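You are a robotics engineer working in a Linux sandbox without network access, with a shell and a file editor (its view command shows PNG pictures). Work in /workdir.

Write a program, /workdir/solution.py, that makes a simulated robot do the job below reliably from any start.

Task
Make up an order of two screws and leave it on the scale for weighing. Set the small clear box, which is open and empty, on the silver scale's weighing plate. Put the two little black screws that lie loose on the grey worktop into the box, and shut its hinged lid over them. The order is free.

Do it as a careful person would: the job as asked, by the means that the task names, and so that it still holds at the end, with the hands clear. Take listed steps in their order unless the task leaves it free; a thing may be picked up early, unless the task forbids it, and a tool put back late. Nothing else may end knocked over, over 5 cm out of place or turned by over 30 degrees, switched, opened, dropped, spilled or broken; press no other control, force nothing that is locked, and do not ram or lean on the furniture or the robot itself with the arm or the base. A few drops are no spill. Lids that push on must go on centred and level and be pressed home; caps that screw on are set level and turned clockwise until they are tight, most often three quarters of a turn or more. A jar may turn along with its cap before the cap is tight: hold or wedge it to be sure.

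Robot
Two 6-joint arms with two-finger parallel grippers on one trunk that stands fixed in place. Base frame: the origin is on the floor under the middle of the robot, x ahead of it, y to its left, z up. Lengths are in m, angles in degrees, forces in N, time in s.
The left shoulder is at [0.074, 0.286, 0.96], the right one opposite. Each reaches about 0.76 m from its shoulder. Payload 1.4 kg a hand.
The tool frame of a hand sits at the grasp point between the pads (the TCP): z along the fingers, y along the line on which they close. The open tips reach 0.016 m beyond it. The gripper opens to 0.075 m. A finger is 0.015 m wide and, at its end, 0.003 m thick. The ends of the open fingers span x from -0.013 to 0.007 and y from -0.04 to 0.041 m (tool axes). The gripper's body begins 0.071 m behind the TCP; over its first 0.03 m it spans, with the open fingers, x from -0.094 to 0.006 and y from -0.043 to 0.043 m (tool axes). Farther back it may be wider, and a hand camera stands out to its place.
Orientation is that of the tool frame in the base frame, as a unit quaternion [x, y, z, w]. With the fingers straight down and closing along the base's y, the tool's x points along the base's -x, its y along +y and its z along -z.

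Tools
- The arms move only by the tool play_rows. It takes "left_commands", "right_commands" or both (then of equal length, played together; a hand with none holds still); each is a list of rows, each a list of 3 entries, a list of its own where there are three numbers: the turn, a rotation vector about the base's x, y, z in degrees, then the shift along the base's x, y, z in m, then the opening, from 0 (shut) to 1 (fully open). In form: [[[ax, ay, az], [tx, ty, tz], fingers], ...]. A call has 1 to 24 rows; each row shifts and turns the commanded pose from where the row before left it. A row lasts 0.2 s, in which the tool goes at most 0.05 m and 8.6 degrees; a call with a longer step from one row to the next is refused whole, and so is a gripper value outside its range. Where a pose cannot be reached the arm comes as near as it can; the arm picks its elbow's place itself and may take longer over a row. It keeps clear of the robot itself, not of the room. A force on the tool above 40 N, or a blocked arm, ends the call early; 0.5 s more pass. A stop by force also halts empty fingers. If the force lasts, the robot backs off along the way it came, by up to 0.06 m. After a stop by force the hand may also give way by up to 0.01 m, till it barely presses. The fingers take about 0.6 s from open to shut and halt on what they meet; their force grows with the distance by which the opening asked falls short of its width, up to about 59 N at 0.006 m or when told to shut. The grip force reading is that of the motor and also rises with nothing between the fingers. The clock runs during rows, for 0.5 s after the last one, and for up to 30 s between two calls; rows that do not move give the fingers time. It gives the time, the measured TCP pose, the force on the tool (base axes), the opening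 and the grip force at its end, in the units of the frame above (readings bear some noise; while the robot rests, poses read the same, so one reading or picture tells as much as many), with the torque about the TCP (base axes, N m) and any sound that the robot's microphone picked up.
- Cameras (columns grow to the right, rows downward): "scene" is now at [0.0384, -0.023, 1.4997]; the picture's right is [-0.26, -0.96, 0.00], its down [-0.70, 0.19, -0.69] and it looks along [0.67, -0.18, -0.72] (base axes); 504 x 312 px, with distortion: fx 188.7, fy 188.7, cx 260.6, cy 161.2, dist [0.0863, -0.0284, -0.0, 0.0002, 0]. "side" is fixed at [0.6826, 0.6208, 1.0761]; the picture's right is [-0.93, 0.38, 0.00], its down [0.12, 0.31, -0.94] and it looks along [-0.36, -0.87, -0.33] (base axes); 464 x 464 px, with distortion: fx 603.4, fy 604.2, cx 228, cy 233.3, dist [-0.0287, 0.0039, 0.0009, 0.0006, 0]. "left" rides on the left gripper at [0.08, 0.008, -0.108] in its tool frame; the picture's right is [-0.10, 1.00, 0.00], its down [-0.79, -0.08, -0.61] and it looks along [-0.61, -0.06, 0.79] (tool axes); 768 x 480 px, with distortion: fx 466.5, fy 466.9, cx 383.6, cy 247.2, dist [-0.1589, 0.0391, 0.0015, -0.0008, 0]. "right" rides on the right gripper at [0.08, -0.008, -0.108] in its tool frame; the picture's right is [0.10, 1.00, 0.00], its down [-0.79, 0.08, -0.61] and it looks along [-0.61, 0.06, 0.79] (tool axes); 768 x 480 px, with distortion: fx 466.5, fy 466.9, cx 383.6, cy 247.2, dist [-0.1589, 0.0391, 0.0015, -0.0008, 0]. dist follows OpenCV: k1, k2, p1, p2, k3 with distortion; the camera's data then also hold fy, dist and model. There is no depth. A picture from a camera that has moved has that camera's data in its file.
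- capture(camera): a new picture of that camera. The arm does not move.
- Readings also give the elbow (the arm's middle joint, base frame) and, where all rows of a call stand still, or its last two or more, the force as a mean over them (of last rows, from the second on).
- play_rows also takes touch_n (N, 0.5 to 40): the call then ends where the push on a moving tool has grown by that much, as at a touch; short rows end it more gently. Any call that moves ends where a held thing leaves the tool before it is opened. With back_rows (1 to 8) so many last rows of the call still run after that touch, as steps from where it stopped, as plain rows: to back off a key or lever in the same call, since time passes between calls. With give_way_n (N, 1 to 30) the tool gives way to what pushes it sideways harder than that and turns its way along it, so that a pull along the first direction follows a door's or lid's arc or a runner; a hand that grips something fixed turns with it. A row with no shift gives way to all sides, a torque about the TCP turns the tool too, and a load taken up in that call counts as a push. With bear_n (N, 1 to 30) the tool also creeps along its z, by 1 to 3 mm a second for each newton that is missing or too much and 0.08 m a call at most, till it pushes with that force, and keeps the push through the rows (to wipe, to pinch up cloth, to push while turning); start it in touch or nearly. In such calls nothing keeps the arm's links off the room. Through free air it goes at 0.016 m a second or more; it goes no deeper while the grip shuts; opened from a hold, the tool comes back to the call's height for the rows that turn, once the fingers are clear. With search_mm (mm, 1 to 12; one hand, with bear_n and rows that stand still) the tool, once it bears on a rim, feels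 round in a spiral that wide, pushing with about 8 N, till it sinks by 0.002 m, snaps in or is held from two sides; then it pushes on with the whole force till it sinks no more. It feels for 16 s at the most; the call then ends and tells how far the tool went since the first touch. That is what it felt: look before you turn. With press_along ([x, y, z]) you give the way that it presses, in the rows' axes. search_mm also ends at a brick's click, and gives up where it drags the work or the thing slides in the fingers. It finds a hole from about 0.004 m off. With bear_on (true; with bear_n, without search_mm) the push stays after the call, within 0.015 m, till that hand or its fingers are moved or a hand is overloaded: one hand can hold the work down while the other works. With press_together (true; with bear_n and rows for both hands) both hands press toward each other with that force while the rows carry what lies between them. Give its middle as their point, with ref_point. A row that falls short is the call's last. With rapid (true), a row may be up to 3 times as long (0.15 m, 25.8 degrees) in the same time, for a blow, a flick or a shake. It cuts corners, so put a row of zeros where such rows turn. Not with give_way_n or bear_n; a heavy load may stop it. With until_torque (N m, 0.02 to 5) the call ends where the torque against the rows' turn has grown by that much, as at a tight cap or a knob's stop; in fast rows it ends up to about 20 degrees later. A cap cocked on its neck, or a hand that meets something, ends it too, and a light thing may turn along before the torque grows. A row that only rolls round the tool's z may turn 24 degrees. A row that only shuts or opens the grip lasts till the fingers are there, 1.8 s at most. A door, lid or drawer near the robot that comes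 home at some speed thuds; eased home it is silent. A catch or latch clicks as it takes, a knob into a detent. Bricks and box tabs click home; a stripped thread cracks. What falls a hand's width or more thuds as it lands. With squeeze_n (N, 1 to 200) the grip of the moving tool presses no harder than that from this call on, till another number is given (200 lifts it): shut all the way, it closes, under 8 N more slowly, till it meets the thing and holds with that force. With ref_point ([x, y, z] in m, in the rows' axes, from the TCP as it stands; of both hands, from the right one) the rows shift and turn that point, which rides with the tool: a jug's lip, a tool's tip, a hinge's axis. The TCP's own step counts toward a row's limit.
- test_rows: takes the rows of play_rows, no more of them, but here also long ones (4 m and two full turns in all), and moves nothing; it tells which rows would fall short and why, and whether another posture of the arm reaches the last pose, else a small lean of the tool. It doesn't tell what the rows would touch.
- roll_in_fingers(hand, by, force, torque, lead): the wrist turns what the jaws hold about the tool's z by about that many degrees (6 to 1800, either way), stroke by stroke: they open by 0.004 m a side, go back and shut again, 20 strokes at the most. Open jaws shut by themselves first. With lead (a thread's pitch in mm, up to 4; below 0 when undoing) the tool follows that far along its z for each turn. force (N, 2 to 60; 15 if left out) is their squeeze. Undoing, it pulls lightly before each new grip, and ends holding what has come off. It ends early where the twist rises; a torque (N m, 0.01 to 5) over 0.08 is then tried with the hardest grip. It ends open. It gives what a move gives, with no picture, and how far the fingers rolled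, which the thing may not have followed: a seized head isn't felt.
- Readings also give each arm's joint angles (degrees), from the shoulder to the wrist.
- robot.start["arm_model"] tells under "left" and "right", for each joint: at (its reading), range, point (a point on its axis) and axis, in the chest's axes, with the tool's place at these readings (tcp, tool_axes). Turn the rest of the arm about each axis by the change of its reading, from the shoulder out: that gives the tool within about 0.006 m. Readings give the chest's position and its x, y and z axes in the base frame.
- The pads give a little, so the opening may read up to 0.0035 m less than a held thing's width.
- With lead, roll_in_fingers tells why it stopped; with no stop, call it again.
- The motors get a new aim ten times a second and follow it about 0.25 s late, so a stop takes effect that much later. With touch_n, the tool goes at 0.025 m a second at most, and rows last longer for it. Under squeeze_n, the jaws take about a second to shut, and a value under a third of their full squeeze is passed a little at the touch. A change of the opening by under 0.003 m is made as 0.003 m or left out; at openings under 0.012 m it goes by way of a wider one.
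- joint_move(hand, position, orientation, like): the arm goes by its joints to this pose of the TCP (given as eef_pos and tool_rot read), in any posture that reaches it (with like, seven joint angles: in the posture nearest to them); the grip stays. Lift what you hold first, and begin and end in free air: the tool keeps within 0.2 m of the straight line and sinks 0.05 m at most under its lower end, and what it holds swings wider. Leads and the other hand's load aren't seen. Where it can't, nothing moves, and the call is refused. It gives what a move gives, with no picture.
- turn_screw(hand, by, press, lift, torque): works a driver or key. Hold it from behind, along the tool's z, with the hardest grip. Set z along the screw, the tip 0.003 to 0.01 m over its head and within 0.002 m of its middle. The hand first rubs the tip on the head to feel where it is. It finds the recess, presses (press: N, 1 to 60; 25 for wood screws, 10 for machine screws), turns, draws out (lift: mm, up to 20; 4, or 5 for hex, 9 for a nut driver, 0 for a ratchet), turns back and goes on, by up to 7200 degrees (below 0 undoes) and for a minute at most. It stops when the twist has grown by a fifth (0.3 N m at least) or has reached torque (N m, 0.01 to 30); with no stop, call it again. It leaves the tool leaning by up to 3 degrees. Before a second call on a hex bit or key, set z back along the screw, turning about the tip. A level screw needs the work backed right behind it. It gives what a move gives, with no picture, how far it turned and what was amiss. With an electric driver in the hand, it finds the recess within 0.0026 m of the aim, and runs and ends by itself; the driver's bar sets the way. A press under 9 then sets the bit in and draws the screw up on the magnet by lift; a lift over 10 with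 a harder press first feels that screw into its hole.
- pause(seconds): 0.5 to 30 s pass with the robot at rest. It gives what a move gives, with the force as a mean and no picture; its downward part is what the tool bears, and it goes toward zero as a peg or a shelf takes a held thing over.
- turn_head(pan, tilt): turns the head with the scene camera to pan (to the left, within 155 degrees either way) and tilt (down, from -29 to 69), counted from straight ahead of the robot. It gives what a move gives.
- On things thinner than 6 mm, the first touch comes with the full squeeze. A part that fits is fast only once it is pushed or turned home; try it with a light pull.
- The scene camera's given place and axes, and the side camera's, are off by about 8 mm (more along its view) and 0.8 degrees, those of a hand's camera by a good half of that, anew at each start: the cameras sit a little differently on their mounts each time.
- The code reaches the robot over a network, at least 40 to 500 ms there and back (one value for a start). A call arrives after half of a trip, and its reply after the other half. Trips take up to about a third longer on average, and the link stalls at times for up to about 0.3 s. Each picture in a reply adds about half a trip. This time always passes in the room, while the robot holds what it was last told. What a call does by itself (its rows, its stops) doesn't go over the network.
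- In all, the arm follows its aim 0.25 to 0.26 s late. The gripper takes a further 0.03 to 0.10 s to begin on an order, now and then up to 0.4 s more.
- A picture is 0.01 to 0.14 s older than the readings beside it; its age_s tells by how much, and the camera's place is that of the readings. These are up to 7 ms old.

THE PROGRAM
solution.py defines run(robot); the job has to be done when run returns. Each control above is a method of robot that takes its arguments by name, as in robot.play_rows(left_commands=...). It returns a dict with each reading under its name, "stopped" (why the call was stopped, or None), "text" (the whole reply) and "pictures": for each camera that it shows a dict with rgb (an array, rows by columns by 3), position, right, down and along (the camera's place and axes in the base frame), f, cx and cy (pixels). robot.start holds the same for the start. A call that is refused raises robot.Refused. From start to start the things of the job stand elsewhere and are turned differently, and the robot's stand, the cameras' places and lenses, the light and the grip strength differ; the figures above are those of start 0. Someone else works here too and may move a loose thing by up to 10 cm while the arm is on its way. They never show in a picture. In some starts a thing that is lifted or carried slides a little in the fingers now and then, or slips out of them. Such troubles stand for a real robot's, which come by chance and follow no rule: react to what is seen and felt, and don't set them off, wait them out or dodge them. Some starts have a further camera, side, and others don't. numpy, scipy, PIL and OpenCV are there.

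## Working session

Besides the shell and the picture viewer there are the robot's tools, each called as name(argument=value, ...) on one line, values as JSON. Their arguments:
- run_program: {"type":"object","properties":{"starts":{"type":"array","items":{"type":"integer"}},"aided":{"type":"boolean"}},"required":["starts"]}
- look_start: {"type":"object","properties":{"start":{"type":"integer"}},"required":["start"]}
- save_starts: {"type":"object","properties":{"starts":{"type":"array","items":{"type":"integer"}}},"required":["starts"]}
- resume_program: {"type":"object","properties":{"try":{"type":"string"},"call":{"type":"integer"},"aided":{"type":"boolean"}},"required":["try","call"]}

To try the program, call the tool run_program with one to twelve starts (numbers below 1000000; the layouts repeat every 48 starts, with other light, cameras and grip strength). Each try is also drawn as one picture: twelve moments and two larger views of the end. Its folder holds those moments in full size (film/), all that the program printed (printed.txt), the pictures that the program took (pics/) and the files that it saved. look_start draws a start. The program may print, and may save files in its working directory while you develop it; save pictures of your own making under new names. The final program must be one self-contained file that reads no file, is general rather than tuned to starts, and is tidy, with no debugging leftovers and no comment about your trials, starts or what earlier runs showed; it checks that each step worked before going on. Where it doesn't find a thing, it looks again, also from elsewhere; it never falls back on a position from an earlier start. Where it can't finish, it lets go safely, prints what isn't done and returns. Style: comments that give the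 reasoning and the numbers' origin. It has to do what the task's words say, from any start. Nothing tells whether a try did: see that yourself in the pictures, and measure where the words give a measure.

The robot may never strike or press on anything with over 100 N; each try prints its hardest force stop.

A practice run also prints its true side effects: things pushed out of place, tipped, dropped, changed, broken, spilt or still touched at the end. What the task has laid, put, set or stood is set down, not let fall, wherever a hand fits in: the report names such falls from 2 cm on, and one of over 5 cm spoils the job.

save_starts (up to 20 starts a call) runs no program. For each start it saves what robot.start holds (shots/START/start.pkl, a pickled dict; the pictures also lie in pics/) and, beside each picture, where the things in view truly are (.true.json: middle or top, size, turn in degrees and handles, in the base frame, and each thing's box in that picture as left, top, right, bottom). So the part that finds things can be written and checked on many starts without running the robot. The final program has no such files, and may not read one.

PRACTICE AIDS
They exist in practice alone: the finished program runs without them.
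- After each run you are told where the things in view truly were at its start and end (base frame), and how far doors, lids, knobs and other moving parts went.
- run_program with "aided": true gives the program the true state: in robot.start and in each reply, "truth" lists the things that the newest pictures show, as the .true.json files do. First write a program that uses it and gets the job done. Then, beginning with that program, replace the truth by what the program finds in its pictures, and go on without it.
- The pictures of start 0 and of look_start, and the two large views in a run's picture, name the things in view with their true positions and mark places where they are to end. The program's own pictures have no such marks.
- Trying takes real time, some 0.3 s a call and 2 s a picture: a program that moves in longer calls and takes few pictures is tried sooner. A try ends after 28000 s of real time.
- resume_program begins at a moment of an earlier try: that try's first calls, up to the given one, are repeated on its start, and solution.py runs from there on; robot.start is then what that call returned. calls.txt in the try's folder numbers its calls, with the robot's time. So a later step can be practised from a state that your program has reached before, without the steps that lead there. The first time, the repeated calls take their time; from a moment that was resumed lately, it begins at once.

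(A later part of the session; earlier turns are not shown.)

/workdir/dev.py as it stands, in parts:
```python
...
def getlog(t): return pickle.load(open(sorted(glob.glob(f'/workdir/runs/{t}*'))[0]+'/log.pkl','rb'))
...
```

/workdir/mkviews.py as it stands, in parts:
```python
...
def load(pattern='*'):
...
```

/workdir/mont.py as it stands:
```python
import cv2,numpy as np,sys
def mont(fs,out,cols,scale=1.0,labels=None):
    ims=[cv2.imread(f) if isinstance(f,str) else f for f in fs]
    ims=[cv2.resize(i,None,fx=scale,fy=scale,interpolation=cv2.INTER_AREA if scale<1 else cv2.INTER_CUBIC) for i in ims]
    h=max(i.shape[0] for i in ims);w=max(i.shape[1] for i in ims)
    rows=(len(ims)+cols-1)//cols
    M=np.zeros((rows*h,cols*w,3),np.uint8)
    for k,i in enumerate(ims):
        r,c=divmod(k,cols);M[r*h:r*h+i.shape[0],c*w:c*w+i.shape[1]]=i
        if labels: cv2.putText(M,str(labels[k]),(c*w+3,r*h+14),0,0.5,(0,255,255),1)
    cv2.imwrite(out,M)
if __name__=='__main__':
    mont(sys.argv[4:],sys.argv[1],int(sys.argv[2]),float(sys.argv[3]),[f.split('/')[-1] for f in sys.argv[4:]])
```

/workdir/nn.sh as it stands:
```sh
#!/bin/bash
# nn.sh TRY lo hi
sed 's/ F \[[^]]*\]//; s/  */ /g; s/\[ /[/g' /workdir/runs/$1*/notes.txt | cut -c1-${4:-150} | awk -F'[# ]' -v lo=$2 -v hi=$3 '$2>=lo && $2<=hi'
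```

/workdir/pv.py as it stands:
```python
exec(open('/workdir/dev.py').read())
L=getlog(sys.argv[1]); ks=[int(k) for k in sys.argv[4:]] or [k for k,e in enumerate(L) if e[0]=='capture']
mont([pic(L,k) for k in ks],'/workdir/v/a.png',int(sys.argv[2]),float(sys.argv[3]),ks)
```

```bash
cd /workdir && ls runs/043_start74 runs/043_start74/film; cat > t28.py <<'EOF'
exec(open('/workdir/dev.py').read())
L=getlog(sys.argv[1])
for k in range(int(sys.argv[2]),int(sys.argv[3])+1):
    n,kw,r=L[k]
    s=''
    for h in ('left','right'):
        if h+'_commands' in kw:
            rows=kw[h+'_commands']
            s+=f" {h} rows {len(rows)} g{rows[-1][2]*75:.1f} pos {np.array(r[h+'_eef_pos'])*1000} gap {r[h+'_finger_gap']*1000:.1f} ff {r[h+'_finger_force']} F {r[h+'_contact_force']}"
    print(k,n,r.get('time_s'),{a:b for a,b in kw.items() if 'commands' not in a},s,r.get('stopped') or '',r.get('heard',''))
EOF
python3 t28.py 043_start74 42 53; python3 pv.py 043_start74 2 0.8 42 45 49
```

```text
runs/043_start74:
calls.txt
film
film.png
log.pkl
notes.txt
pics
printed.txt
solution.py

runs/043_start74/film:
00_0s.png
01_20s.png
02_45s.png
03_55s.png
04_74s.png
05_95s.png
06_115s.png
07_142s.png
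08_170s.png
09_193s.png
10_233s.png
11_270s.png
42 capture None {'camera': 'right'}   
43 play_rows 69.4 {}  right rows 4 g24.0 pos [ 425.9 -196.6  805.2] gap 23.8 ff 0.0 F [2.5, 0.5, 1.3]  
44 play_rows 71.1 {}  right rows 5 g24.0 pos [ 425.8 -194.5  795.9] gap 23.5 ff 0.0 F [0.6, -0.3, 3.8]  
45 capture None {'camera': 'right'}   
46 play_rows 73.8 {'squeeze_n': 4}  right rows 1 g7.5 pos [ 426.2 -195.   795.8] gap 10.1 ff 21.8 F [1.2, 0.5, 3.3]  
47 play_rows 74.9 {}  right rows 2 g7.5 pos [ 426.7 -194.8  818.7] gap 10.1 ff 22.2 F [-1.3, -0.3, -2.3]  
48 play_rows 77.7 {}  right rows 10 g7.5 pos [552.5 -54.5 844.5] gap 10.1 ff 22.0 F [-8.7, -4.8, -0.3]  
49 capture None {'camera': 'right'}   
50 play_rows 80.0 {}  right rows 3 g7.5 pos [560.  -50.1 828.3] gap 6.4 ff 0.0 F [8.0, 3.8, -0.6] stopped in row 3 (right hand): the held thing left the tool; the commanded pose is now the measured one 
51 play_rows 81.1 {'squeeze_n': 200}  right rows 1 g12.0 pos [559.9 -50.5 828.1] gap 12.3 ff 0.1 F [6.2, 3.4, 0.7]  thud
52 play_rows 82.5 {}  right rows 3 g12.0 pos [560.8 -50.  849.9] gap 12.3 ff 0.1 F [-0.6, 0.3, -2.5]  
53 play_rows 88.1 {}  right rows 24 g12.0 pos [ 283.8 -287.2  975.1] gap 12.3 ff 0.0 F [2.4, 0.5, 1.1]  
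```

View /workdir/v/a.png

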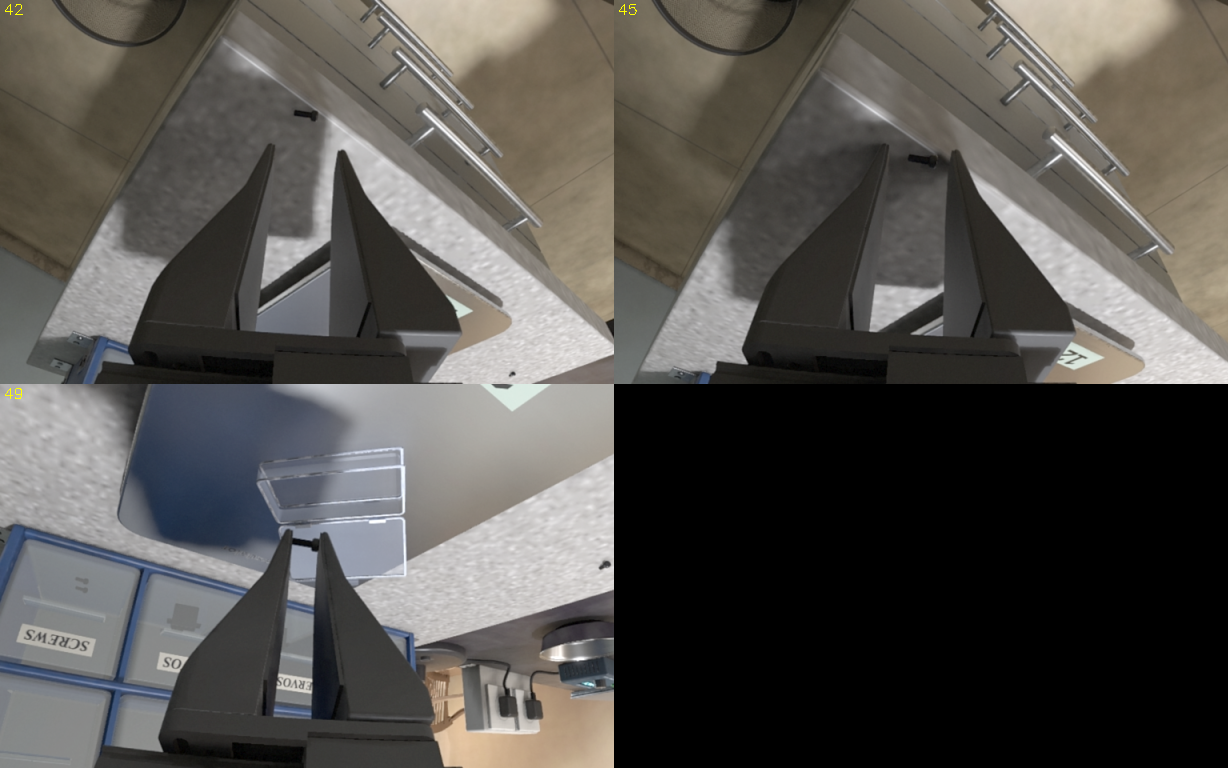

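```bash
cd /workdir && echo 71; python3 t28.py 043_start71 31 42 | cut -c1-230; ./nn.sh 043_start71 28 50; echo 68; python3 t28.py 043_start68 79 88| cut -c1-230; ./nn.sh 043_start68 76 100; echo 62; python3 t28.py 042_start62 35 44| cut -c1-230; ./nn.sh 042_start62 33 55
```

```text
71
31 capture None {'camera': 'right'}   
32 play_rows 62.2 {}  right rows 3 g24.0 pos [ 409.7 -132.7  807.3] gap 23.8 ff 0.2 F [-1.0, 0.5, 1.0]  
33 play_rows 64.2 {}  right rows 5 g24.0 pos [ 411.4 -133.9  796.4] gap 23.8 ff 0.5 F [-0.2, 0.5, 3.8]  
34 capture None {'camera': 'right'}   
35 play_rows 67.3 {'squeeze_n': 4}  right rows 1 g7.5 pos [ 411.1 -133.9  796.4] gap 10.4 ff 22.0 F [0.5, -0.9, 3.5]  
36 play_rows 68.7 {}  right rows 2 g7.5 pos [ 410.  -135.1  818.4] gap 10.4 ff 22.3 F [0.2, 0.9, -2.4]  
37 play_rows 72.7 {}  right rows 15 g7.5 pos [485.9  20.1 842.4] gap 6.1 ff 0.1 F [0.3, 0.2, -0.5] stopped in row 12 (right hand): the held thing left the tool; the commanded pose is now the measured one 
38 play_rows 74.1 {'squeeze_n': 200}  right rows 1 g12.0 pos [485.9  20.1 842.2] gap 12.2 ff 0.1 F [-2.8, -2.1, -0.7]  
39 play_rows 75.3 {}  right rows 1 g12.0 pos [486.   19.4 852.7] gap 12.2 ff 0.0 F [-4.0, -3.7, -1.0]  
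40 play_rows 80.6 {}  right rows 21 g12.0 pos [ 286.9 -299.6  974. ] gap 12.2 ff 0.0 F [3.0, 0.0, 0.5]  
41 play_rows 83.8 {}  left rows 11 g24.0 pos [379.6 173.4 828.3] gap 24.5 ff 0.0 F [-5.2, 2.1, -0.2]  
42 capture None {'camera': 'left'}   
#29 look r 147 [-1.2 -0.1 -0.5] 
#29 box (0.5328,0.0807,150.3; 0.71) 150.0 
#29 screw (0.4139,-0.1313,-140.0; 0.96) <1.3 right [410. -127. 780.] h-50 l5 b0 True> 
#31 look r 220 [-2.3 0.3 0.1] 
#31 seen (0.4141,-0.1323,-145.0; 0.90) 
#33 hop [0.5 0.3 0.5] 
#34 look r 128 [-1.6 0.8 1.1] 
#34 miss [0.5 1. 1.5] 
#35 shut [0.8 0.2 1.5] gap 0.0104 22.0 
#37 !! stopped in row 12 (right hand): the held thing left the tool; the commanded pose is now the measured one
#37 SETBACK stopped in row 12 (right hand): the held thing left the tool; the commanded pose is now the measured one 
#39 screw (0.3810,0.1750,70.0; 0.87) <1.2 left [376. 177. 780.] h-20 l5 b0 True> 
#42 look l 197 [-0.9 1. 0.5] 
#42 seen (0.3813,0.1752,70.0; 0.90) 
#44 hop [-0.6 0.3 2.3] 
#45 look l 94 [-0.7 1.4 0.9] 
#45 miss [-0.4 0.5 2.7] 
#46 !! heard: thud
#46 shut [0.2 -0.7 2.7] gap 0.0104 6.1 
#49 look l 345 [-0.1 0.9 0.2] 
#49 box (0.5325,0.0794,149.9; 0.52) 150.0 
#49 inside 
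68
79 pause 115.9 {'seconds': 1.5}   
80 play_rows 116.6 {}  right rows 1 g75.0 pos [570.8  27.5 847.2] gap 74.9 ff 0.1 F [10.6, 5.8, -0.3]  
81 play_rows 118.0 {}  right rows 4 g75.0 pos [569.4  28.9 819.2] gap 74.9 ff 0.1 F [-1.0, -1.0, 2.3]  
82 play_rows 119.3 {'squeeze_n': 2}  right rows 1 g60.0 pos [569.3  29.9 819.1] gap 66.3 ff 1.2 F [0.8, -0.7, 1.9]  
83 play_rows 120.1 {}  right rows 1 g40.0 pos [569.3  29.9 819.2] gap 66.3 ff 2.1 F [1.3, -0.2, 2.4]  
84 play_rows 120.8 {}  right rows 1 g60.0 pos [569.3  29.9 819.2] gap 66.3 ff 1.5 F [0.5, -0.4, 2.1]  
85 play_rows 122.8 {}  right rows 5 g62.0 pos [567.6  32.2 832.3] gap 60.5 ff 0.0 F [-1.1, -0.5, -0.7] stopped in row 5 (right hand): the held thing left the tool; the commanded pose is now the measured one click
86 play_rows 123.8 {}  right rows 2 g62.0 pos [567.9  33.2 855.6] gap 60.5 ff 0.1 F [-3.3, -2.6, -3.2]  
87 play_rows 125.2 {}  right rows 4 g75.0 pos [564.6   2.7 860.4] gap 74.9 ff 0.1 F [-0.6, 0.1, 0.5]  
88 capture None {'camera': 'right'}   
#77 look r 150 [0.3 -2.2 0.5] 
#77 box (0.5634,0.0320,-135.5; 0.69) 150.0 
#77 inside (0.5726,0.0412,60.0; 0.91) (0.5525,0.0249,130.0; 0.80) 
#81 down [-1.5 0.3 0.9] gap 0.0749 0.1 
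#83 upright [-1.5 1.3 0.9] gap 0.0663 2.1 
#85 !! stopped in row 5 (right hand): the held thing left the tool; the commanded pose is now the measured one heard: click
#85 SETBACK stopped in row 5 (right hand): the held thing left the tool; the commanded pose is now the measured one 
#86 fold <0.8 right [582. 10. 798.] h45 l34 b0 > 
#88 look r 165 [-0.3 -1. 0.3] 
#88 box (0.5712,0.0257,-134.6; 0.64) 0 
#88 inside 
#94 down [-1. 1.3 0.6] gap 0.0749 0.1 
#96 fold 0.062 [2.3 -0.1 4.4] gap 0.0601 0.0 
#97 fold 0.052 [1.2 1.7 3.5] gap 0.0511 0.1 
#98 fold 0.044 [1.5 0.4 3. ] gap 0.0441 0.0 
#99 fold 0.036 [2.1 -0.3 2.6] gap 0.0347 0.0 
#100 fold 0.028 [2.9 -1.2 2. ] gap 0.0257 0.1 
62
35 play_rows 59.0 {}  right rows 5 g24.0 pos [ 488.1 -202.7  797.8] gap 23.6 ff 0.1 F [-3.9, -1.0, 2.7]  
36 play_rows 61.0 {}  right rows 6 g24.0 pos [ 494.6 -202.5  798.1] gap 23.8 ff 0.1 F [0.9, 1.2, 3.4]  
37 play_rows 62.7 {}  right rows 5 g24.0 pos [ 491.5 -203.7  797.7] gap 23.6 ff 0.1 F [-0.7, -0.7, 3.8]  
38 capture None {'camera': 'right'}   
39 play_rows 65.2 {'squeeze_n': 4}  right rows 1 g7.5 pos [ 492.1 -202.6  798. ] gap 10.3 ff 32.9 F [-0.6, -1.2, 3.0]  
40 play_rows 66.3 {}  right rows 2 g7.5 pos [ 489.2 -203.8  815.7] gap 10.6 ff 6.6 F [1.5, 1.2, -2.4]  
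41 play_rows 69.9 {}  right rows 11 g7.5 pos [522.3   7.6 860.9] gap 7.5 ff 0.0 F [1.0, 1.1, -0.5] stopped in row 11 (right hand): the held thing left the tool; the commanded pose is now the measured one thud
42 play_rows 71.0 {'squeeze_n': 200}  right rows 1 g12.5 pos [522.2   7.9 860.7] gap 12.5 ff 0.1 F [1.6, 1.3, 0.9]  
43 play_rows 71.9 {}  right rows 1 g12.5 pos [522.9   7.1 865.1] gap 12.5 ff 0.1 F [9.4, 6.9, -0.8]  
44 play_rows 76.8 {}  right rows 20 g12.5 pos [ 315.8 -297.9  975.8] gap 12.5 ff 0.0 F [1.0, -1.4, 0.1]  
#34 hop [-2.4 -1.8 2.2] 
#35 hop [-2.7 -0.5 2.5] 
#36 hop [3.5 2. 2.4] 
#37 hop [0.9 -0.2 2.2] 
#38 look r 154 [-1.8 1.5 0.2] 
#38 miss [0.5 0.3 2.9] 
#39 shut [1.3 1.2 3.1] gap 0.0103 32.9 
#41 !! stopped in row 11 (right hand): the held thing left the tool; the commanded pose is now the measured one heard: thud
#41 SETBACK stopped in row 11 (right hand): the held thing left the tool; the commanded pose is now the measured one 
#43 screw (0.5097,0.1232,145.0; 0.95) <1.6 left [507. 119. 780.] h55 l5 b0 True> 
#46 look l 167 [0.4 0.4 0.2] 
#46 seen (0.5094,0.1238,145.0; 0.93) 
#48 hop [0.1 -1.3 1.6] 
#49 look l 132 [0.5 0.5 0.7] 
#49 miss [0.6 -1.5 2.2] 
#50 shut [1. -0.2 1.9] gap 0.0107 7.3 
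#53 look l 264 [0.4 1.1 -1.2] 
#53 box (0.5296,0.0038,-151.7; 0.56) 150.0 
#53 inside 
```

```bash
cd /workdir && cat > t29.py <<'EOF'
import pickle,glob,numpy as np,sys
np.set_printoptions(precision=0,suppress=True)
for d in sorted(glob.glob('runs/0*')):
    if int(d[5:8])<int(sys.argv[1]): continue
    try: L=pickle.load(open(d+'/log.pkl','rb'))
    except Exception: continue
    out=[]
    for h in('left','right'):
        cur=None
        for k,(n,kw,r) in enumerate(L):
            if n!='play_rows' or h+'_commands' not in kw: continue
            g=kw[h+'_commands'][-1][2]*75; gap=r[h+'_finger_gap']*1000; ff=r[h+'_finger_force']
            if cur is None and g<8 and gap>g+0.7 and k>12: cur=[k,gap,[ff]]
            elif cur is not None:
                if r['stopped'] and 'left the' in r['stopped']: out.append(f"#{cur[0]} w{cur[1]:.1f} {np.array(cur[2])} LOST@{k}"); cur=None
                elif g>8: out.append(f"#{cur[0]} w{cur[1]:.1f} {np.array(cur[2])[[0,-1]]}"); cur=None
                else: cur[2].append(ff)
    print(d[5:],' | '.join(out))
EOF
python3 t29.py 20
```

```text
020_start18 #38 w4.0 [54. 55.] | #56 w1.4 [55. 55.] | #84 w4.0 [55. 55.] | #20 w61.6 [16. 16.]
020_start31 #26 w1.8 [52. 52.] | #42 w1.8 [52. 52.] | #64 w4.0 [52. 52.]
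020_start45 
020_start7 #20 w1.6 [57. 57.] | #34 w4.0 [57. 57.]
021_start31 #20 w10.6 [7. 7.] | #33 w10.8 [7. 6.] | #44 w4.8 [4. 4.] | #79 w5.1 [8. 8.] | #104 w5.1 [7. 7.] | #155 w11.0 [4. 4.] | #173 w10.6 [19. 20.] | #197 w4.8 [4. 5.] | #211 w4.8 [5. 5.] | #224 w2.2 [9. 8.] | #247 w5.3 [5. 5.] | #258 w4.8 [5. 4.] | #269 w4.8 [6. 6.] | #283 w2.2 [9. 9.] | #306 w2.2 [8. 8.] | #325 w5.1 [9. 8.] | #336 w2.2 [9. 9.]
021_start7 
022_start43 #75 w5.6 [ 1. 24.] | #136 w2.4 [0. 0.] | #275 w5.4 [ 0. 24.]
022_start8 
023_start31 #22 w5.5 [2. 1.] | #192 w5.5 [4. 8.] | #329 w5.5 [0.] LOST@330 | #365 w11.0 [0. 0.] | #386 w2.4 [0. 0.] | #436 w5.7 [1. 2.]
023_start43 #144 w3.9 [24. 24.] | #177 w4.1 [24. 24.] | #189 w5.4 [5. 5.] | #200 w5.4 [0. 8.] | #252 w5.6 [0. 0.]
024_start3 #26 w1.5 [52. 52.] | #40 w4.2 [52. 52.] | #52 w1.5 [52. 52.] | #67 w3.8 [52. 52.] | #79 w4.2 [52. 52.] | #91 w4.2 [52. 52.] | #114 w1.5 [52. 52.] | #130 w4.2 [52. 52.] | #145 w4.2 [52. 52.]
024_start43 #21 w9.9 [56. 56.] | #35 w9.5 [56. 56.]
025_start31 #27 w4.0 [52. 52.] | #55 w4.0 [52. 52.] | #80 w4.0 [52. 52.]
025_start43 #41 w10.0 [56. 56.] | #60 w4.1 [57.] LOST@61 | #78 w9.9 [56. 56.] | #92 w4.1 [56. 56.] | #113 w10.2 [56. 56.] | #140 w4.1 [56. 56.] | #151 w4.1 [56. 56.]
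026_start3 #39 w10.3 [35.  6.] | #53 w10.3 [20. 19.] | #65 w10.6 [20. 20.] | #77 w11.0 [2. 2.] | #92 w10.6 [20. 20.] | #127 w11.0 [2. 5.] | #147 w9.9 [15.  7.] | #175 w10.3 [21. 21.] | #202 w10.3 [17. 17.] | #217 w11.0 [3. 2.] | #234 w9.9 [21. 21.] | #253 w10.6 [8. 8.] | #264 w11.0 [4. 4.] | #284 w9.9 [20. 20.] | #301 w10.6 [22. 23.] | #314 w11.0 [3. 3.] | #333 w10.6 [20. 21.] | #350 w10.3 [21. 21.] | #361 w10.3 [20. 20.] | #375 w10.3 [22. 23.]
026_start43 #31 w10.0 [20. 20.] | #46 w10.9 [5. 5.] | #69 w8.7 [0. 0.] | #82 w10.0 [24. 24.] | #94 w10.5 [6. 6.] | #137 w10.0 [21. 22.] | #152 w10.5 [7. 8.] | #166 w11.1 [4. 3.] | #193 w8.5 [0. 0.] | #208 w10.2 [22. 23.] | #225 w10.4 [22. 23.] | #275 w10.0 [23. 22.] | #286 w11.1 [3. 3.] | #299 w10.5 [18. 18.] | #318 w10.0 [25. 24.] | #330 w10.5 [7. 7.] | #350 w10.0 [23. 24.] | #398 w10.4 [20. 20.] | #413 w10.5 [8. 7.]
027_start50 #61 w10.6 [8. 7.] | #22 w1.7 [58. 58.] | #39 w10.2 [20. 20.]
027_start55 #68 w10.0 [23. 23.] | #21 w1.7 [57. 57.] | #35 w10.5 [7. 7.]
027_start66 #144 w8.5 [0. 0.] | #177 w10.0 [38.  6.] | #236 w10.3 [40.  6.] | #26 w1.8 [54. 56.] | #55 w1.8 [54. 55.] | #83 w1.8 [55. 55.]
027_start93 #21 w1.6 [57. 57.] | #37 w10.8 [7. 7.]
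028_start66 
028_start93 
029_start50 
029_start66 
030_start66 
031_start66 
032_start66 
033_start66 
034_start66 
034_start93 
035_start66 
035_start93 
036_start66 
036_start93 
037_start66 #52 w10.3 [31.  6.] | #71 w10.5 [7. 7.] | #21 w61.7 [10.] LOST@22 | #33 w61.7 [11. 10.]
037_start79 #54 w9.9 [37.  6.] | #21 w1.7 [52. 52.] | #35 w10.1 [39.  7.]
037_start89 #21 w1.6 [50. 50.]
037_start93 #150 w10.0 [23. 22.] | #23 w1.6 [56. 58.] | #37 w10.3 [40.  7.]
038_start55 
038_start89 #126 w5.1 [0. 5.]
039_start55 
039_start79 #28 w9.9 [37.  4.] | #49 w9.9 [39.  7.] | #78 w8.6 [1. 1.] | #87 w9.9 [39.  8.] | #123 w8.2 [0. 0.] | #135 w10.6 [6. 7.] | #157 w9.9 [39.  7.] | #170 w10.4 [7. 7.] | #183 w10.4 [7. 6.] | #196 w10.1 [20. 20.] | #209 w9.9 [38.  6.]
040_start103 #58 w10.0 [41.  7.] | #21 w1.6 [57. 57.] | #37 w10.4 [7. 6.]
040_start127 #61 w9.9 [38.  6.] | #31 w1.7 [51. 52.] | #45 w9.9 [39.  7.]
040_start137 #58 w10.6 [6. 7.] | #21 w1.6 [50. 50.] | #36 w9.9 [34.  5.]
040_start141 #73 w8.4 [0. 0.] | #23 w61.9 [11. 10.] | #37 w10.9 [7. 7.]
041_start141 
041_start93 
042_start49 #58 w9.9 [44.  8.] | #22 w1.6 [60. 60.] | #38 w9.9 [45.  7.]
042_start52 #22 w1.9 [53. 53.] | #38 w11.1 [ 3. 23.] | #54 w10.4 [8. 8.]
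042_start53 
042_start54 #65 w12.2 [2. 0.] | #127 w10.4 [8. 6.] | #23 w1.7 [54. 54.] | #41 w10.4 [7. 7.]
042_start58 #55 w10.5 [7. 5.] | #23 w1.5 [59. 59.] | #37 w9.9 [25. 24.]
042_start59 #56 w10.5 [8. 8.] | #26 w1.8 [55. 55.] | #40 w10.8 [7. 7.]
042_start61 #59 w10.8 [7. 7.] | #21 w1.7 [56. 56.] | #38 w10.1 [18. 18.]
042_start62 #50 w10.7 [7. 6.] | #22 w1.8 [52. 51.] | #39 w10.3 [33.  7.] LOST@41 | #79 w10.7 [5. 5.]
042_start63 #60 w10.5 [7. 7.] | #22 w1.7 [50. 50.] | #41 w10.5 [6. 6.]
042_start64 #21 w1.8 [60. 60.] | #35 w9.9 [44.  8.] | #53 w9.9 [44.  8.]
043_start53 #54 w10.9 [5. 5.] | #21 w1.8 [56. 56.] | #35 w10.5 [7. 7.]
043_start65 #59 w10.1 [18. 18.] | #27 w1.7 [56. 56.] | #41 w10.2 [40.  6.]
043_start67 #83 w10.1 [20. 20.] | #26 w1.8 [52. 53.] | #42 w10.6 [6. 7.]
043_start68 #65 w9.7 [40.  7.] | #23 w1.6 [56. 56.] | #37 w10.1 [21. 21.]
043_start70 #31 w1.7 [52. 52.] | #45 w10.4 [19. 18.] | #61 w10.9 [3. 3.]
043_start71 #46 w10.4 [6. 7.] | #80 w10.1 [41.  7.] | #21 w1.8 [55. 55.] | #35 w10.4 [22. 22.] LOST@37
043_start72 #54 w10.9 [4. 4.] | #21 w1.6 [59. 58.] | #35 w10.6 [7. 8.]
043_start73 #56 w10.1 [17.  8.] | #21 w1.6 [55. 56.] | #37 w10.5 [7. 7.]
043_start74 #61 w10.8 [7. 6.] | #31 w1.8 [57. 57.] | #46 w10.1 [22. 22. 22.] LOST@50
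043_start75 #49 w10.7 [5. 5.] | #21 w1.9 [58. 58.] | #67 w10.4 [5. 7.]
```

```bash
cd /workdir && ./nn.sh 043_start71 50 130 | grep -E "screw|seen|inside|SETBACK|shut"; cat runs/043_start71/printed.txt
```

```text
#57 inside (0.5223,0.0846,65.0; 0.94) 
#57 screw (0.4523,0.2638,-170.0; 0.91) <1.3 left [451. 269. 780.] h-80 l5 b0 True> 
#59 seen None 
#59 SETBACK the screw isn't where it was 
#62 inside (0.5221,0.0846,65.0; 0.92) 
#64 inside (0.5203,0.0867,65.0; 0.84) 
#66 inside (0.5198,0.0853,-100.0; 0.87) 
#68 inside (0.5206,0.0872,60.0; 0.85) 
#70 inside (0.5213,0.0848,60.0; 0.93) 
#73 inside (0.5219,0.0850,60.0; 0.97) 
#73 screw (0.4685,0.0178,-90.0; 0.94) <1.8 left [464. 18. 798.] h0 l12 b0 True> 
#76 seen (0.4685,0.0181,-95.0; 0.94) 
#80 shut [-0.8 -2.4 2.8] gap 0.0101 40.8 
#84 inside (0.5224,0.0846,65.0; 0.91) 
#91 inside (0.5233,0.0859,65.0; 0.92) (0.5449,0.0765,-115.0; 0.91) 
#93 inside (0.5447,0.0766,-115.0; 0.93) (0.5233,0.0860,65.0; 0.91) 
#107 inside 
#37 stopped in row 12 (right hand): the held thing left the tool; the comm
#59 the screw isn't where it was
```

```bash
cd /workdir && ./nn.sh 042_start62 55 130 | grep -E "screw|seen|inside|SETBACK|shut"; cat exp/q3.py; cat src/c_find.py
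```

```text
#62 inside (0.5213,-0.0031,55.0; 0.92) 
#65 inside (0.5216,-0.0019,55.0; 0.83) 
#68 inside (0.5211,-0.0025,55.0; 0.84) 
#68 screw (0.4961,-0.0321,-75.0; 0.94) <3.0 right [492. -33. 798.] h15 l12 b0 True> 
#72 seen (0.4964,-0.0326,-75.0; 0.95) 
#79 shut [1.7 0.7 3.1] gap 0.0107 5.3 
#82 inside (0.5237,-0.0009,55.0; 0.93) 
#88 inside (0.5436,0.0110,-60.0; 0.88) (0.5270,-0.0005,65.0; 0.84) 
#90 inside (0.5433,0.0109,-60.0; 0.86) (0.5266,-0.0014,65.0; 0.80) 
#106 inside 
def main(robot):
    rng = np.random.default_rng(3)
    j = Job(robot); j.survey(); room = j.room; arm = j.arms[1]
    screw = max(j.loose, key=lambda s: min(norm(s.point - a.shoulder) for a in j.arms))
    b = arm.bearing(screw.point); d = norm((screw.point - arm.shoulder)[:2])
    base = Pose(np.r_[(arm.shoulder + d * ahead(b - 3))[:2], TOP], b - 16, 45, gap=0.024)
    out('T', fmt(base), arm.joints_for(base), arm.kinematics.range.T)
    j.bring(arm, base.backed(0.035)); arm.follow([base.backed(0.008).raised(0.004)], 0.008)
    R = turn([0, 0, base.heading]); res = {}
    M = lambda g: ((arm.measured().tip - g.tip) @ R * 1000)
    for trial in range(6):
        for kind in ('fast', 'slow', 'low', 'drag'):
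            g = base.shifted(R @ [rng.uniform(-0.002, 0.002), rng.uniform(-0.002, 0.002), 0])
            if kind == 'fast': arm.follow([g.raised(0.006), g.raised(-0.002)], 0.003, push=True)
            if kind == 'slow': arm.follow([g.raised(0.006), g.raised(-0.002)], 0.001, push=True)
            if kind == 'low': arm.follow([g.raised(0.006).shifted(-0.003 * R[:, 0]), g.raised(-0.002)], 0.001, push=True)
            if kind == 'drag':
                arm.follow([g.raised(0.006).shifted(0.003 * R[:, 0]), g.raised(-0.002).shifted(0.003 * R[:, 0])], 0.002, push=True)
                seq = [M(g)[0]]
                for _ in range(10):
                    if M(g)[0] < 0.5: break
                    arm.follow([arm.pose.shifted(-0.001 * R[:, 0])], 0.001, push=True); seq.append(M(g)[0])
                out('T drag', np.array(seq))
            m0 = M(g); arm.reply = robot.pause(seconds=1.5); m1 = M(g)
            res.setdefault(kind, []).append(np.r_[m0, m1])
    for k, r in res.items(): out('T', k, 'x', np.array(r)[:, 0], 'x after', np.array(r)[:, 3], 'z', np.array(r)[:, 2], 'y sd', np.std(r, 0)[1].round(1))
    arm.rise(TOP + 0.04)


PLATE = TOP + 0.018
SCALE_HALF = np.array([0.110, 0.085])
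PAN_MIDDLE = np.array([0.018, 0.0, 0.0])
BOX_HALF = np.array([0.0305, 0.0165])
BOX_HEIGHT = 0.011
HINGE = np.array([0.0, 0.017, 0.012])
LID_WIDTH = 0.034
LID_OPEN = 150.0
SCREW_AXIS = 0.0025


class Place:
    """Where a thing stands: the point under its middle, and its turn about the vertical."""

    def __init__(self, x, y, z, yaw, score=0.0):
        self.point, self.yaw, self.score = np.array([x, y, z]), wrap(yaw), score
        self.axes = turn([0, 0, yaw])

    def to_world(self, points):
        return np.asarray(points) @ self.axes.T + self.point

    def to_local(self, points):
        return (np.asarray(points) - self.point) @ self.axes


def along_lines(corners, spacing, closed=True):
    """Points along a polygon's sides, each with the side's direction (rows of six)."""
    corners = np.array(corners, float)
    rows = []
    for a, b in zip(corners, np.roll(corners, -1, 0) if closed else corners[1:]):
        count = max(1, round(norm(b - a) / spacing))
        rows += [np.r_[a + (b - a) * (k + 0.5) / count, (b - a) / norm(b - a)] for k in range(count)]
    return np.array(rows)


def rectangle(half, z, middle=(0, 0)):
    return [(middle[0] + i * half[0], middle[1] + j * half[1], z) for i, j in ((1, 1), (-1, 1), (-1, -1), (1, -1))]


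def scale_outline(spacing):
    radius = 0.02
    angles = np.radians([90 * k + a for k in range(4) for a in (0, 30, 60, 90)])
    middles = np.repeat(rectangle(SCALE_HALF - radius, 0), 4, axis=0)
    ring = np.radians(np.arange(0, 360, 45))
    return np.r_[along_lines(middles + radius * np.c_[np.cos(angles), np.sin(angles), 0 * angles], spacing * 2),
                 along_lines(rectangle((0.0125, 0.0305), 0, (-0.086, 0)), spacing),
                 along_lines([-0.086, -0.055, 0] + 0.0085 * np.c_[np.cos(ring), np.sin(ring), 0 * ring], spacing)]


def lid_point(angle, out, along=0.0):
    """A point of the lid, so far out from the hinge, in the box's own axes."""
    return HINGE + [along, -out * np.cos(np.radians(angle)), out * np.sin(np.radians(angle))]


def tray_outline(spacing):
    return np.r_[along_lines(rectangle(BOX_HALF, BOX_HEIGHT - 0.0005), spacing),
                 along_lines(rectangle(BOX_HALF, 0.0008), spacing * 1.5)]


def lid_outline(angle, spacing):
    corners = [lid_point(angle, out, side * BOX_HALF[0])
               for out, side in ((0.001, 1), (LID_WIDTH, 1), (LID_WIDTH, -1), (0.001, -1))]
    return along_lines(corners, spacing, closed=False)


def edge_field(view, distance):
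    """Edges as complex numbers: strength up to 1, angle twice the edge's direction."""
    smooth = blur(view.grey, np.clip(0.0008 * view.focal / distance, 1.0, 2.5))
    slope = cv2.Sobel(smooth, -1, 1, 0) / 8 + 1j * cv2.Sobel(smooth, -1, 0, 1) / 8
    return -slope ** 2 / (np.abs(slope) ** 2 + 0.025 ** 2) * view.free


def ridge_field(view, distance):
    """The same for the clear box, whose edges show as thin bluish lines or, in flat light, as faint steps."""
    sigma = np.clip(0.0005 * view.focal / distance, 1.1, 2.2)
    colours = np.log(view.rgb.astype(np.float32) + 10)
    smooth = blur(colours[..., 2] - 0.5 * colours[..., 0], sigma)
    xx, yy, xy = (cv2.Sobel(smooth, -1, *order) * sigma ** 2 / 4 for order in ((2, 0), (0, 2), (1, 1)))
    bend = (xx - yy) + 2j * xy
    slope = (cv2.Sobel(smooth, -1, 1, 0) + 1j * cv2.Sobel(smooth, -1, 0, 1)) * sigma / 8
    field = bend * np.clip(-(xx + yy) / (np.abs(bend) + 1e-6), 0, 1) - 0.25 * slope ** 2 / (np.abs(slope) + 1e-6)
    return field / (np.abs(field) + 1e-6) * np.tanh(np.abs(field) / 0.012) * view.free


class Evidence:
    """How well lines in space agree with the edges or ridges of some pictures."""

    def __init__(self, views, field_of, near):
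        self.views = views
        fields = [field_of(v, norm(v.place - near)) for v in views]
        self.fields = [np.dstack([f.real, f.imag, v.free]).astype(np.float32) for f, v in zip(fields, views)]

    def at(self, points, directions):
        """Agreement (-1 to 1) of each line piece, and the number of pictures that show it."""
        total, shown = 0, 0
        for view, field in zip(self.views, self.fields):
            pixels = view.project(points)
            step = view.project(points + 0.001 * directions) - pixels
            step = step[..., 0] + 1j * step[..., 1]
            values = np.stack([sample(field[..., k], pixels) for k in range(3)], -1)
            total = total + ((values[..., 0] + 1j * values[..., 1]) * np.conj(step) / (step + 1e-9)).real
            shown = shown + values[..., 2]
        return total, shown

    def score(self, outline, place):
        total, shown = self.at(place.to_world(outline[:, :3]), outline[:, 3:] @ place.axes.T)
        return np.mean((total - 0.1 * shown) / np.maximum(shown, 1) ** 0.7) / max(shown.max(), 1) ** 0.3

    def refine(self, outline, place):
        z = place.point[2]
        best, score = climb(lambda p: self.score(outline, Place(p[0], p[1], z, p[2])),
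                            [*place.point[:2], place.yaw], [0.001, 0.001, 1.5])
        return Place(best[0], best[1], z, best[2], score)

    def search(self, outline, low, high, z, yaws, cell, keep=5):
        """The likeliest places of an outline whose middle lies between two corners of the floor plan."""
        border = int(np.linalg.norm(outline[:, :2], axis=1).max() / cell) + 2
        xs, ys = (np.arange(a - border * cell, b + border * cell, cell) for a, b in zip(low, high))
        plan = np.dstack([*np.meshgrid(xs, ys), np.zeros((len(ys), len(xs)))]).astype(np.float32)
        fields = [blur(f, 0.8) for f in self.fields]
        layers, maps = {}, {}

        def agreement(height, heading, rise):
            if height not in layers:
                points = plan + np.float32([0, 0, z + height * 0.002])
                layers[height] = []
                for view, field in zip(self.views, fields):
                    pixels = view.project(points)
                    steps = [(view.project(points + 0.002 * e) - pixels).view(np.complex64)[..., 0]
                             for e in np.eye(3, dtype=np.float32)]
                    layers[height].append((cv2.remap(field, pixels, None, cv2.INTER_LINEAR), steps))
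            if (height, heading, rise) not in maps:
                direction = turn([0, 0, heading * 15]) @ turn([0, -rise * 15, 0])[:, 0]
                total, shown = 0, 0
                for values, steps in layers[height]:
                    step = sum(float(d) * s for d, s in zip(direction, steps))
                    total = total + ((values[..., 0] + 1j * values[..., 1]) * np.conj(step) / (step + 1e-9)).real
                    shown = shown + values[..., 2]
                maps[height, heading, rise] = total / np.maximum(shown, 1) ** 0.7
            return maps[height, heading, rise]

        rows, columns = len(ys) - 2 * border, len(xs) - 2 * border
        found = []
        for yaw in yaws:
            axes, total = turn([0, 0, yaw]), np.zeros((rows, columns), np.float32)
            for point, direction in zip(outline[:, :3] @ axes.T, outline[:, 3:] @ axes.T):
                rise = round(np.degrees(np.arcsin(direction[2])) / 15)
                heading = round(np.degrees(np.arctan2(direction[1], direction[0])) / 15) % (24 if rise else 12)
                j, i = np.round(point[:2] / cell).astype(int) + border
                total += agreement(round(point[2] / 0.002), heading, rise)[i:i + rows, j:j + columns]
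            _, peak, _, (j, i) = cv2.minMaxLoc(total)
            found.append(Place(xs[j + border], ys[i + border], z, yaw, peak))
        distinct = []
        for place in sorted(found, key=lambda p: -p.score):
            if all(norm(place.point - p.point) > 4 * cell or abs(wrap(place.yaw - p.yaw)) > 10 for p in distinct):
                distinct.append(place)
        return distinct[:keep]


WORK_LOW, WORK_HIGH = np.array([0.28, -0.34]), np.array([0.76, 0.36])


def find_scale(views):
    evidence = Evidence(views, edge_field, np.array([0.5, 0, PLATE]))
    guesses = evidence.search(scale_outline(0.008), WORK_LOW + 0.08, WORK_HIGH - 0.08, PLATE, range(0, 360, 3), 0.002)
    return max((evidence.refine(scale_outline(0.004), g) for g in guesses), key=lambda p: p.score)


def scale_is_missing(view, scale):
    """Whether a picture that takes in a good part of the scale's place lacks its edges there."""
    evidence, outline = Evidence([view], edge_field, scale.point), scale_outline(0.004)
    place = evidence.refine(outline, scale)
    total, shown = evidence.at(place.to_world(outline[:, :3]), outline[:, 3:] @ place.axes.T)
    return shown.mean() > 0.3 and (total.sum() < 0.3 * shown.sum() or norm(place.point - scale.point) > 0.015)


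def box_outline(angle, spacing):
    return np.r_[tray_outline(spacing), lid_outline(angle, spacing)]


def find_box(views, low, high, z, angle):
    evidence = Evidence(views, ridge_field, np.r_[(low + high) / 2, z])
    guesses = evidence.search(box_outline(angle, 0.006), low, high, z, range(0, 360, 4), 0.0015)
    return sorted((evidence.refine(box_outline(angle, 0.003), g) for g in guesses), key=lambda p: -p.score)


def refind_box(views, box, reach, angles=(LID_OPEN,)):
    """The box within that reach of its last place, and which of these lid angles fits best."""
    evidence = Evidence(views, ridge_field, box.point)
    outline = box_outline(angles[0], 0.005) if len(angles) == 1 else tray_outline(0.004)
    low, high = box.point[:2] - reach, box.point[:2] + reach
    best = None
    for guess in evidence.search(outline, low, high, box.point[2], box.yaw + np.arange(-24, 25, 3), 0.001, 3):
        guess = evidence.refine(outline, guess)
        angle = max(angles, key=lambda a: evidence.score(lid_outline(a, 0.003), guess))
        guess = evidence.refine(box_outline(angle, 0.003), guess)
        if best is None or guess.score > best[0].score:
            best = guess, angle
    return best


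def find_cabinet(views, scale):
    """The foot of the blue cabinet's front, its x axis pointing into the cabinet; None if it isn't seen."""
    feet = []
    for view in views:
        if view.matches < 60:
            continue
        pixels = view.project(GRID_POINTS)
        colours = blur(np.log(view.rgb.astype(np.float32) + 6), 1.0)
        blue = cv2.remap(colours[..., 2] - colours[..., 0], pixels, None, cv2.INTER_LINEAR)
        blue = (blue > np.median(blue[view.worktop]) + 0.35) & (cv2.remap(view.free, pixels, None, cv2.INTER_NEAREST) > 0)
        blue &= ~hidden_by_scale(view, scale, GRID_POINTS, 0.004)
        blue = cv2.morphologyEx(blue.astype(np.uint8), cv2.MORPH_OPEN, np.ones((5, 5), np.uint8)) > 0
        rows = np.flatnonzero(blue.any(1))[::4]
        feet += [(GRID_X[0, j], GRID_Y[i, 0]) for i, j in zip(rows, blue[rows].argmax(1))]
    if len(feet) < 15:
        return None
    fronts = []
    for yaw in np.arange(-60, 60.1, 0.5):
        inward = turn([0, 0, yaw])[:2, 0]
        depth = np.sort(np.array(feet) @ inward)
        support = np.searchsorted(depth, depth + 0.005) - np.arange(len(depth)) * 1.5
        fronts.append(Place(*inward * depth[support.argmax()], TOP, yaw, support.max()))
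    best = max(fronts, key=lambda front: front.score)
    if best.score < 12:
        return None
    local = best.to_local(np.c_[feet, np.full(len(feet), TOP)])
    (depth, slope), _ = climb(lambda p: np.exp(-((local[:, 0] - p[0] - p[1] * local[:, 1]) / 0.002) ** 2).sum(),
                              [0.002, 0], [0.001, 0.005])
    return Place(*best.to_world([depth, 0, 0]), best.yaw - np.degrees(slope))


def scale_distance(scale, points):
    """How far points lie outside the scale's rounded footprint (negative inside)."""
    beyond = np.abs(scale.to_local(points)[..., :2]) - (SCALE_HALF - 0.02)
    return np.linalg.norm(np.maximum(beyond, 0), axis=-1) + np.minimum(beyond.max(-1), 0) - 0.02


def hidden_by_scale(view, scale, points, margin):
    """Whether worktop points lie under the scale or, as this view looks, behind it."""
    raised = view.place + (points - view.place) * (view.place[2] - PLATE) / (view.place[2] - points[..., 2:])
    return np.minimum(scale_distance(scale, points), scale_distance(scale, raised)) < margin


def darkness(view):
    """How much darker each pixel is than its surroundings, from 0 to 1; a glint counts as the dark beside it."""
    bright = blur(view.rgb.astype(np.float32).mean(2), 0.8)
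    dulled = cv2.morphologyEx(bright, cv2.MORPH_OPEN, disc(3))
    around = cv2.morphologyEx(dulled, cv2.MORPH_CLOSE, disc(11))
    glints = cv2.dilate((bright > np.maximum(1.2 * around, 2 * dulled)).astype(np.uint8), disc(2))
    return np.clip(1 - (np.where(glints, dulled, bright) + 2) / (around + 2), 0, 1)


def dark_at(view, point):
    """Whether something dark lies within 6 px (about 2 mm from close by) of this point."""
    return cv2.getRectSubPix(darkness(view) * view.free, (13, 13), tuple(view.project(point))).max() > 0.5


def screw_shape(view, place, origin, size, fine=3):
    """A lying M3 x 8 screw's silhouette in a window of the picture."""
    ring = np.radians(np.arange(0, 360, 30))
    shape = np.zeros((size * fine, size * fine), np.uint8)
    for ends, radius in (((-0.0055, -0.0025), 0.00275), ((-0.0025, 0.0055), 0.0015)):
        points = [(x, radius * np.cos(a), SCREW_AXIS - 0.1 * x + radius * np.sin(a)) for x in ends for a in ring]
        pixels = (view.project(place.to_world(points)) - origin + 0.5) * fine - 0.5
        cv2.fillConvexPoly(shape, cv2.convexHull(np.round(pixels).astype(np.int32)), 255)
    return blur(cv2.resize(shape, (size, size), interpolation=cv2.INTER_AREA).astype(np.float32) / 255, 1.0)


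def fit_screw(view, dark, pixel, z):
    """The screw that best explains a dark spot; its score is the likeness, up to 1."""
    point = view.back_project([pixel], z + SCREW_AXIS)[0]
    half = int(0.009 * view.focal / norm(point - view.place)) + 3
    slack = half // 2 + 1
    origin = np.round(pixel) - half
    window = cv2.getRectSubPix(dark, (2 * (half + slack) + 1,) * 2, tuple((origin + half).astype(float)))
    best = None
    for yaws in (np.arange(0, 360, 20), np.array([-10, -5, 5, 10])):
        for yaw in yaws + (best.yaw if best else 0):
            shape = screw_shape(view, Place(*point[:2], z, yaw), origin, 2 * half + 1)
            _, likeness, _, shift = cv2.minMaxLoc(cv2.matchTemplate(window, shape, cv2.TM_CCOEFF_NORMED))
            if best is None or likeness > best.score:
                middle = view.back_project([pixel + np.array(shift) - slack], z + SCREW_AXIS)[0]
                best = Place(*middle[:2], z, yaw, likeness)
    return best


def spot_screws(view, z, allowed):
    """Screws lying by themselves on the level z, at points that pass the test given; the likeliest first."""
    dark = darkness(view)
    count, labels, stats, middles = cv2.connectedComponentsWithStats((dark > 0.4).astype(np.uint8))
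    points = view.back_project(middles, z + SCREW_AXIS)
    # A finger or the worktop's edge (over 60 px long) close to a screw must not spoil its likeness.
    large = np.r_[False, stats[1:, 2:4].max(1) > 60]
    dark[cv2.dilate(large[labels].astype(np.uint8), disc(2)) > 0] = 0
    found = []
    for k in np.flatnonzero(allowed(points[1:])) + 1 if count > 1 else ():
        left, top, width, height, area = stats[k]
        pixel_size = norm(points[k] - view.place) / view.focal
        if not (8e-6 < area * pixel_size ** 2 < 9e-5 and max(width, height) * pixel_size < 0.018):
            continue
        if view.free[labels == k].mean() < 0.7:
            continue
        spot = (labels == k).astype(np.uint8)
        ring = (cv2.dilate(spot, disc(6)) > cv2.dilate(spot, disc(2))) & (view.free > 0)
        # The corner of a shadow is no darker than the rest of it; a screw is darker than all around it.
        contrast = np.percentile(view.grey[ring], 15) - np.percentile(view.grey[spot > 0], 25)
        if contrast > 0.2:
            found.append(fit_screw(view, dark, middles[k], z))
    return sorted((screw for screw in found if screw.score > 0.7), key=lambda screw: -screw.score)
```

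View /workdir/runs/043_start74/film.png

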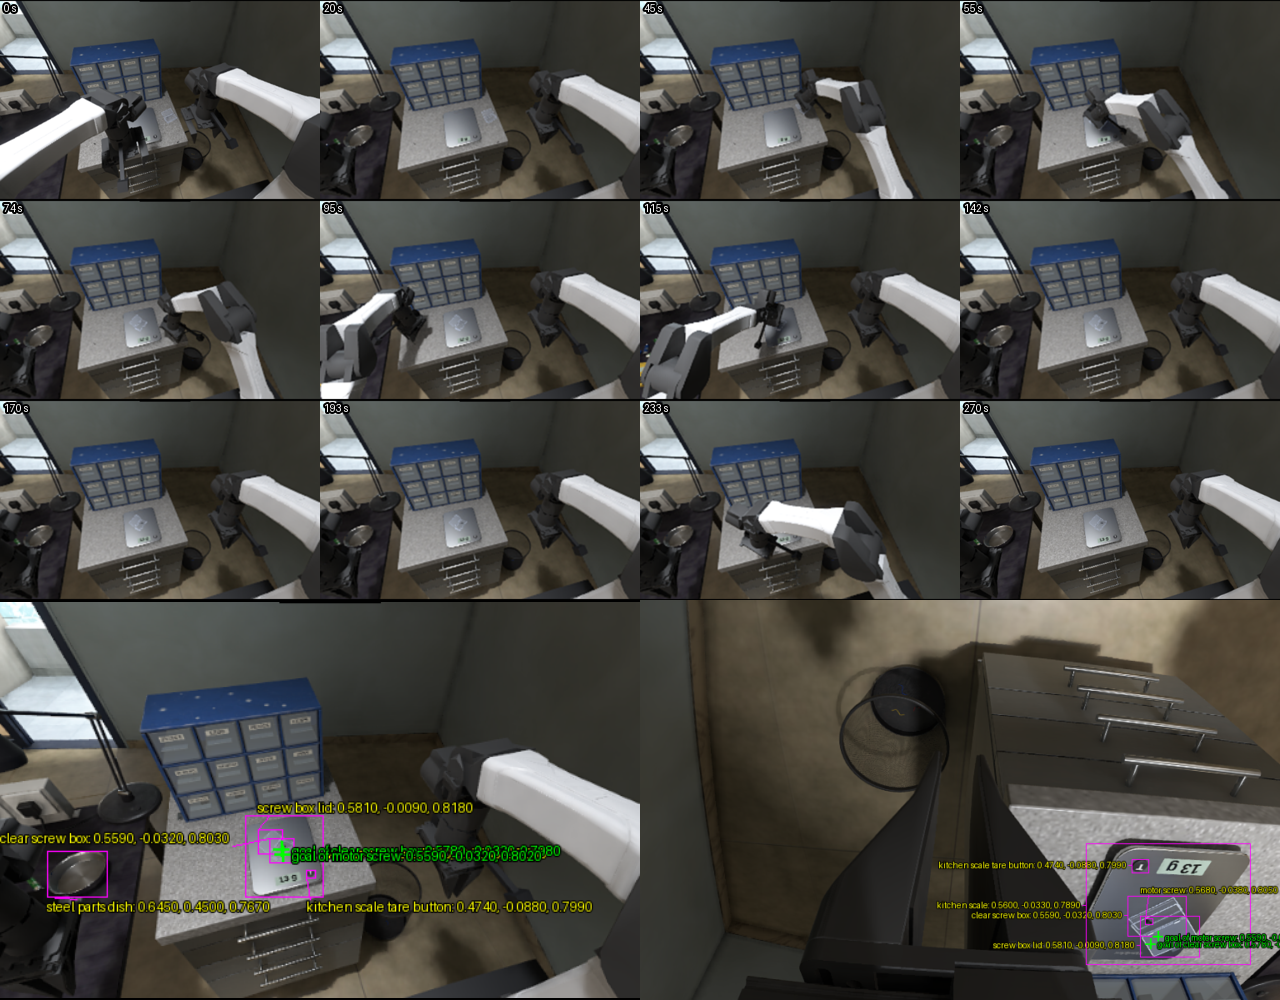

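```bash
cd /workdir && python3 t28.py 021_start31 18 22 | cut -c1-200; python3 t28.py 021_start31 172 175 | cut -c1-200; cat > solution.py <<'EOF'
import pickle, numpy as np
def run(robot):
    L = pickle.load(open('/workdir/runs/043_start74/log.pkl', 'rb'))
    def show(tag, r):
        print(tag, r['right_finger_gap'], r['right_finger_force'], r['stopped'], r.get('heard'))
    def g(gap, n=1, **kw):
        r = robot.play_rows(right_commands=[[[0,0,0],[0,0,0],gap/75]]*n, **kw); show(f'ask {gap} {kw}', r); return r
    g(7.5, 4, squeeze_n=3)
    g(0, 1, squeeze_n=4)
    g(0, 3)
    for k in (47, 48, 49, 50):
        n, kw, _ = L[k]
        if n == 'play_rows': kw = dict(right_commands=[[a, b, 0.0] for a, b, c in kw['right_commands']])
        r = getattr(robot, n)(**kw)
        if n == 'play_rows': show(k, r)
    show('p', robot.pause(seconds=1.5))
    r = robot.capture(camera='right')
    print([(t['centre']) for t in r['truth'] if t['name'] == 'motor screw'])
EOF
```

```text
18 play_rows 34.9 {}  left rows 3 g26.0 pos [585.8 245.6 805.7] gap 26.4 ff 0.1 F [-5.8, 0.2, 0.7]  
19 play_rows 36.3 {}  left rows 3 g26.0 pos [585.9 244.6 799.3] gap 26.4 ff 0.0 F [5.8, -0.1, 4.5]  
20 play_rows 39.2 {'squeeze_n': 5}  left rows 1 g4.0 pos [586.4 243.7 799.5] gap 10.6 ff 6.8 F [0.3, -0.9, 3.3]  
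21 play_rows 40.4 {}  left rows 2 g4.0 pos [584.6 244.3 808.8] gap 10.6 ff 7.0 F [-6.9, 0.9, -2.4]  
22 play_rows 42.0 {}  left rows 4 g4.0 pos [588.  230.6 811.2] gap 10.6 ff 6.7 F [-9.0, 1.1, -0.7]  
172 play_rows 263.4 {}  left rows 3 g26.0 pos [587.9 235.  800.3] gap 25.7 ff 0.2 F [0.8, -0.4, 2.7]  
173 play_rows 265.4 {'squeeze_n': 5}  left rows 1 g4.0 pos [588.6 236.7 800.1] gap 10.6 ff 19.2 F [-3.5, 0.4, 1.5]  
174 play_rows 266.7 {}  left rows 2 g4.0 pos [584.5 234.8 810.6] gap 10.6 ff 19.9 F [4.1, -0.1, -2.7]  
175 play_rows 268.4 {}  left rows 4 g4.0 pos [587.1 231.5 815.8] gap 10.6 ff 19.1 F [6.1, -1.7, -1.2]  
```

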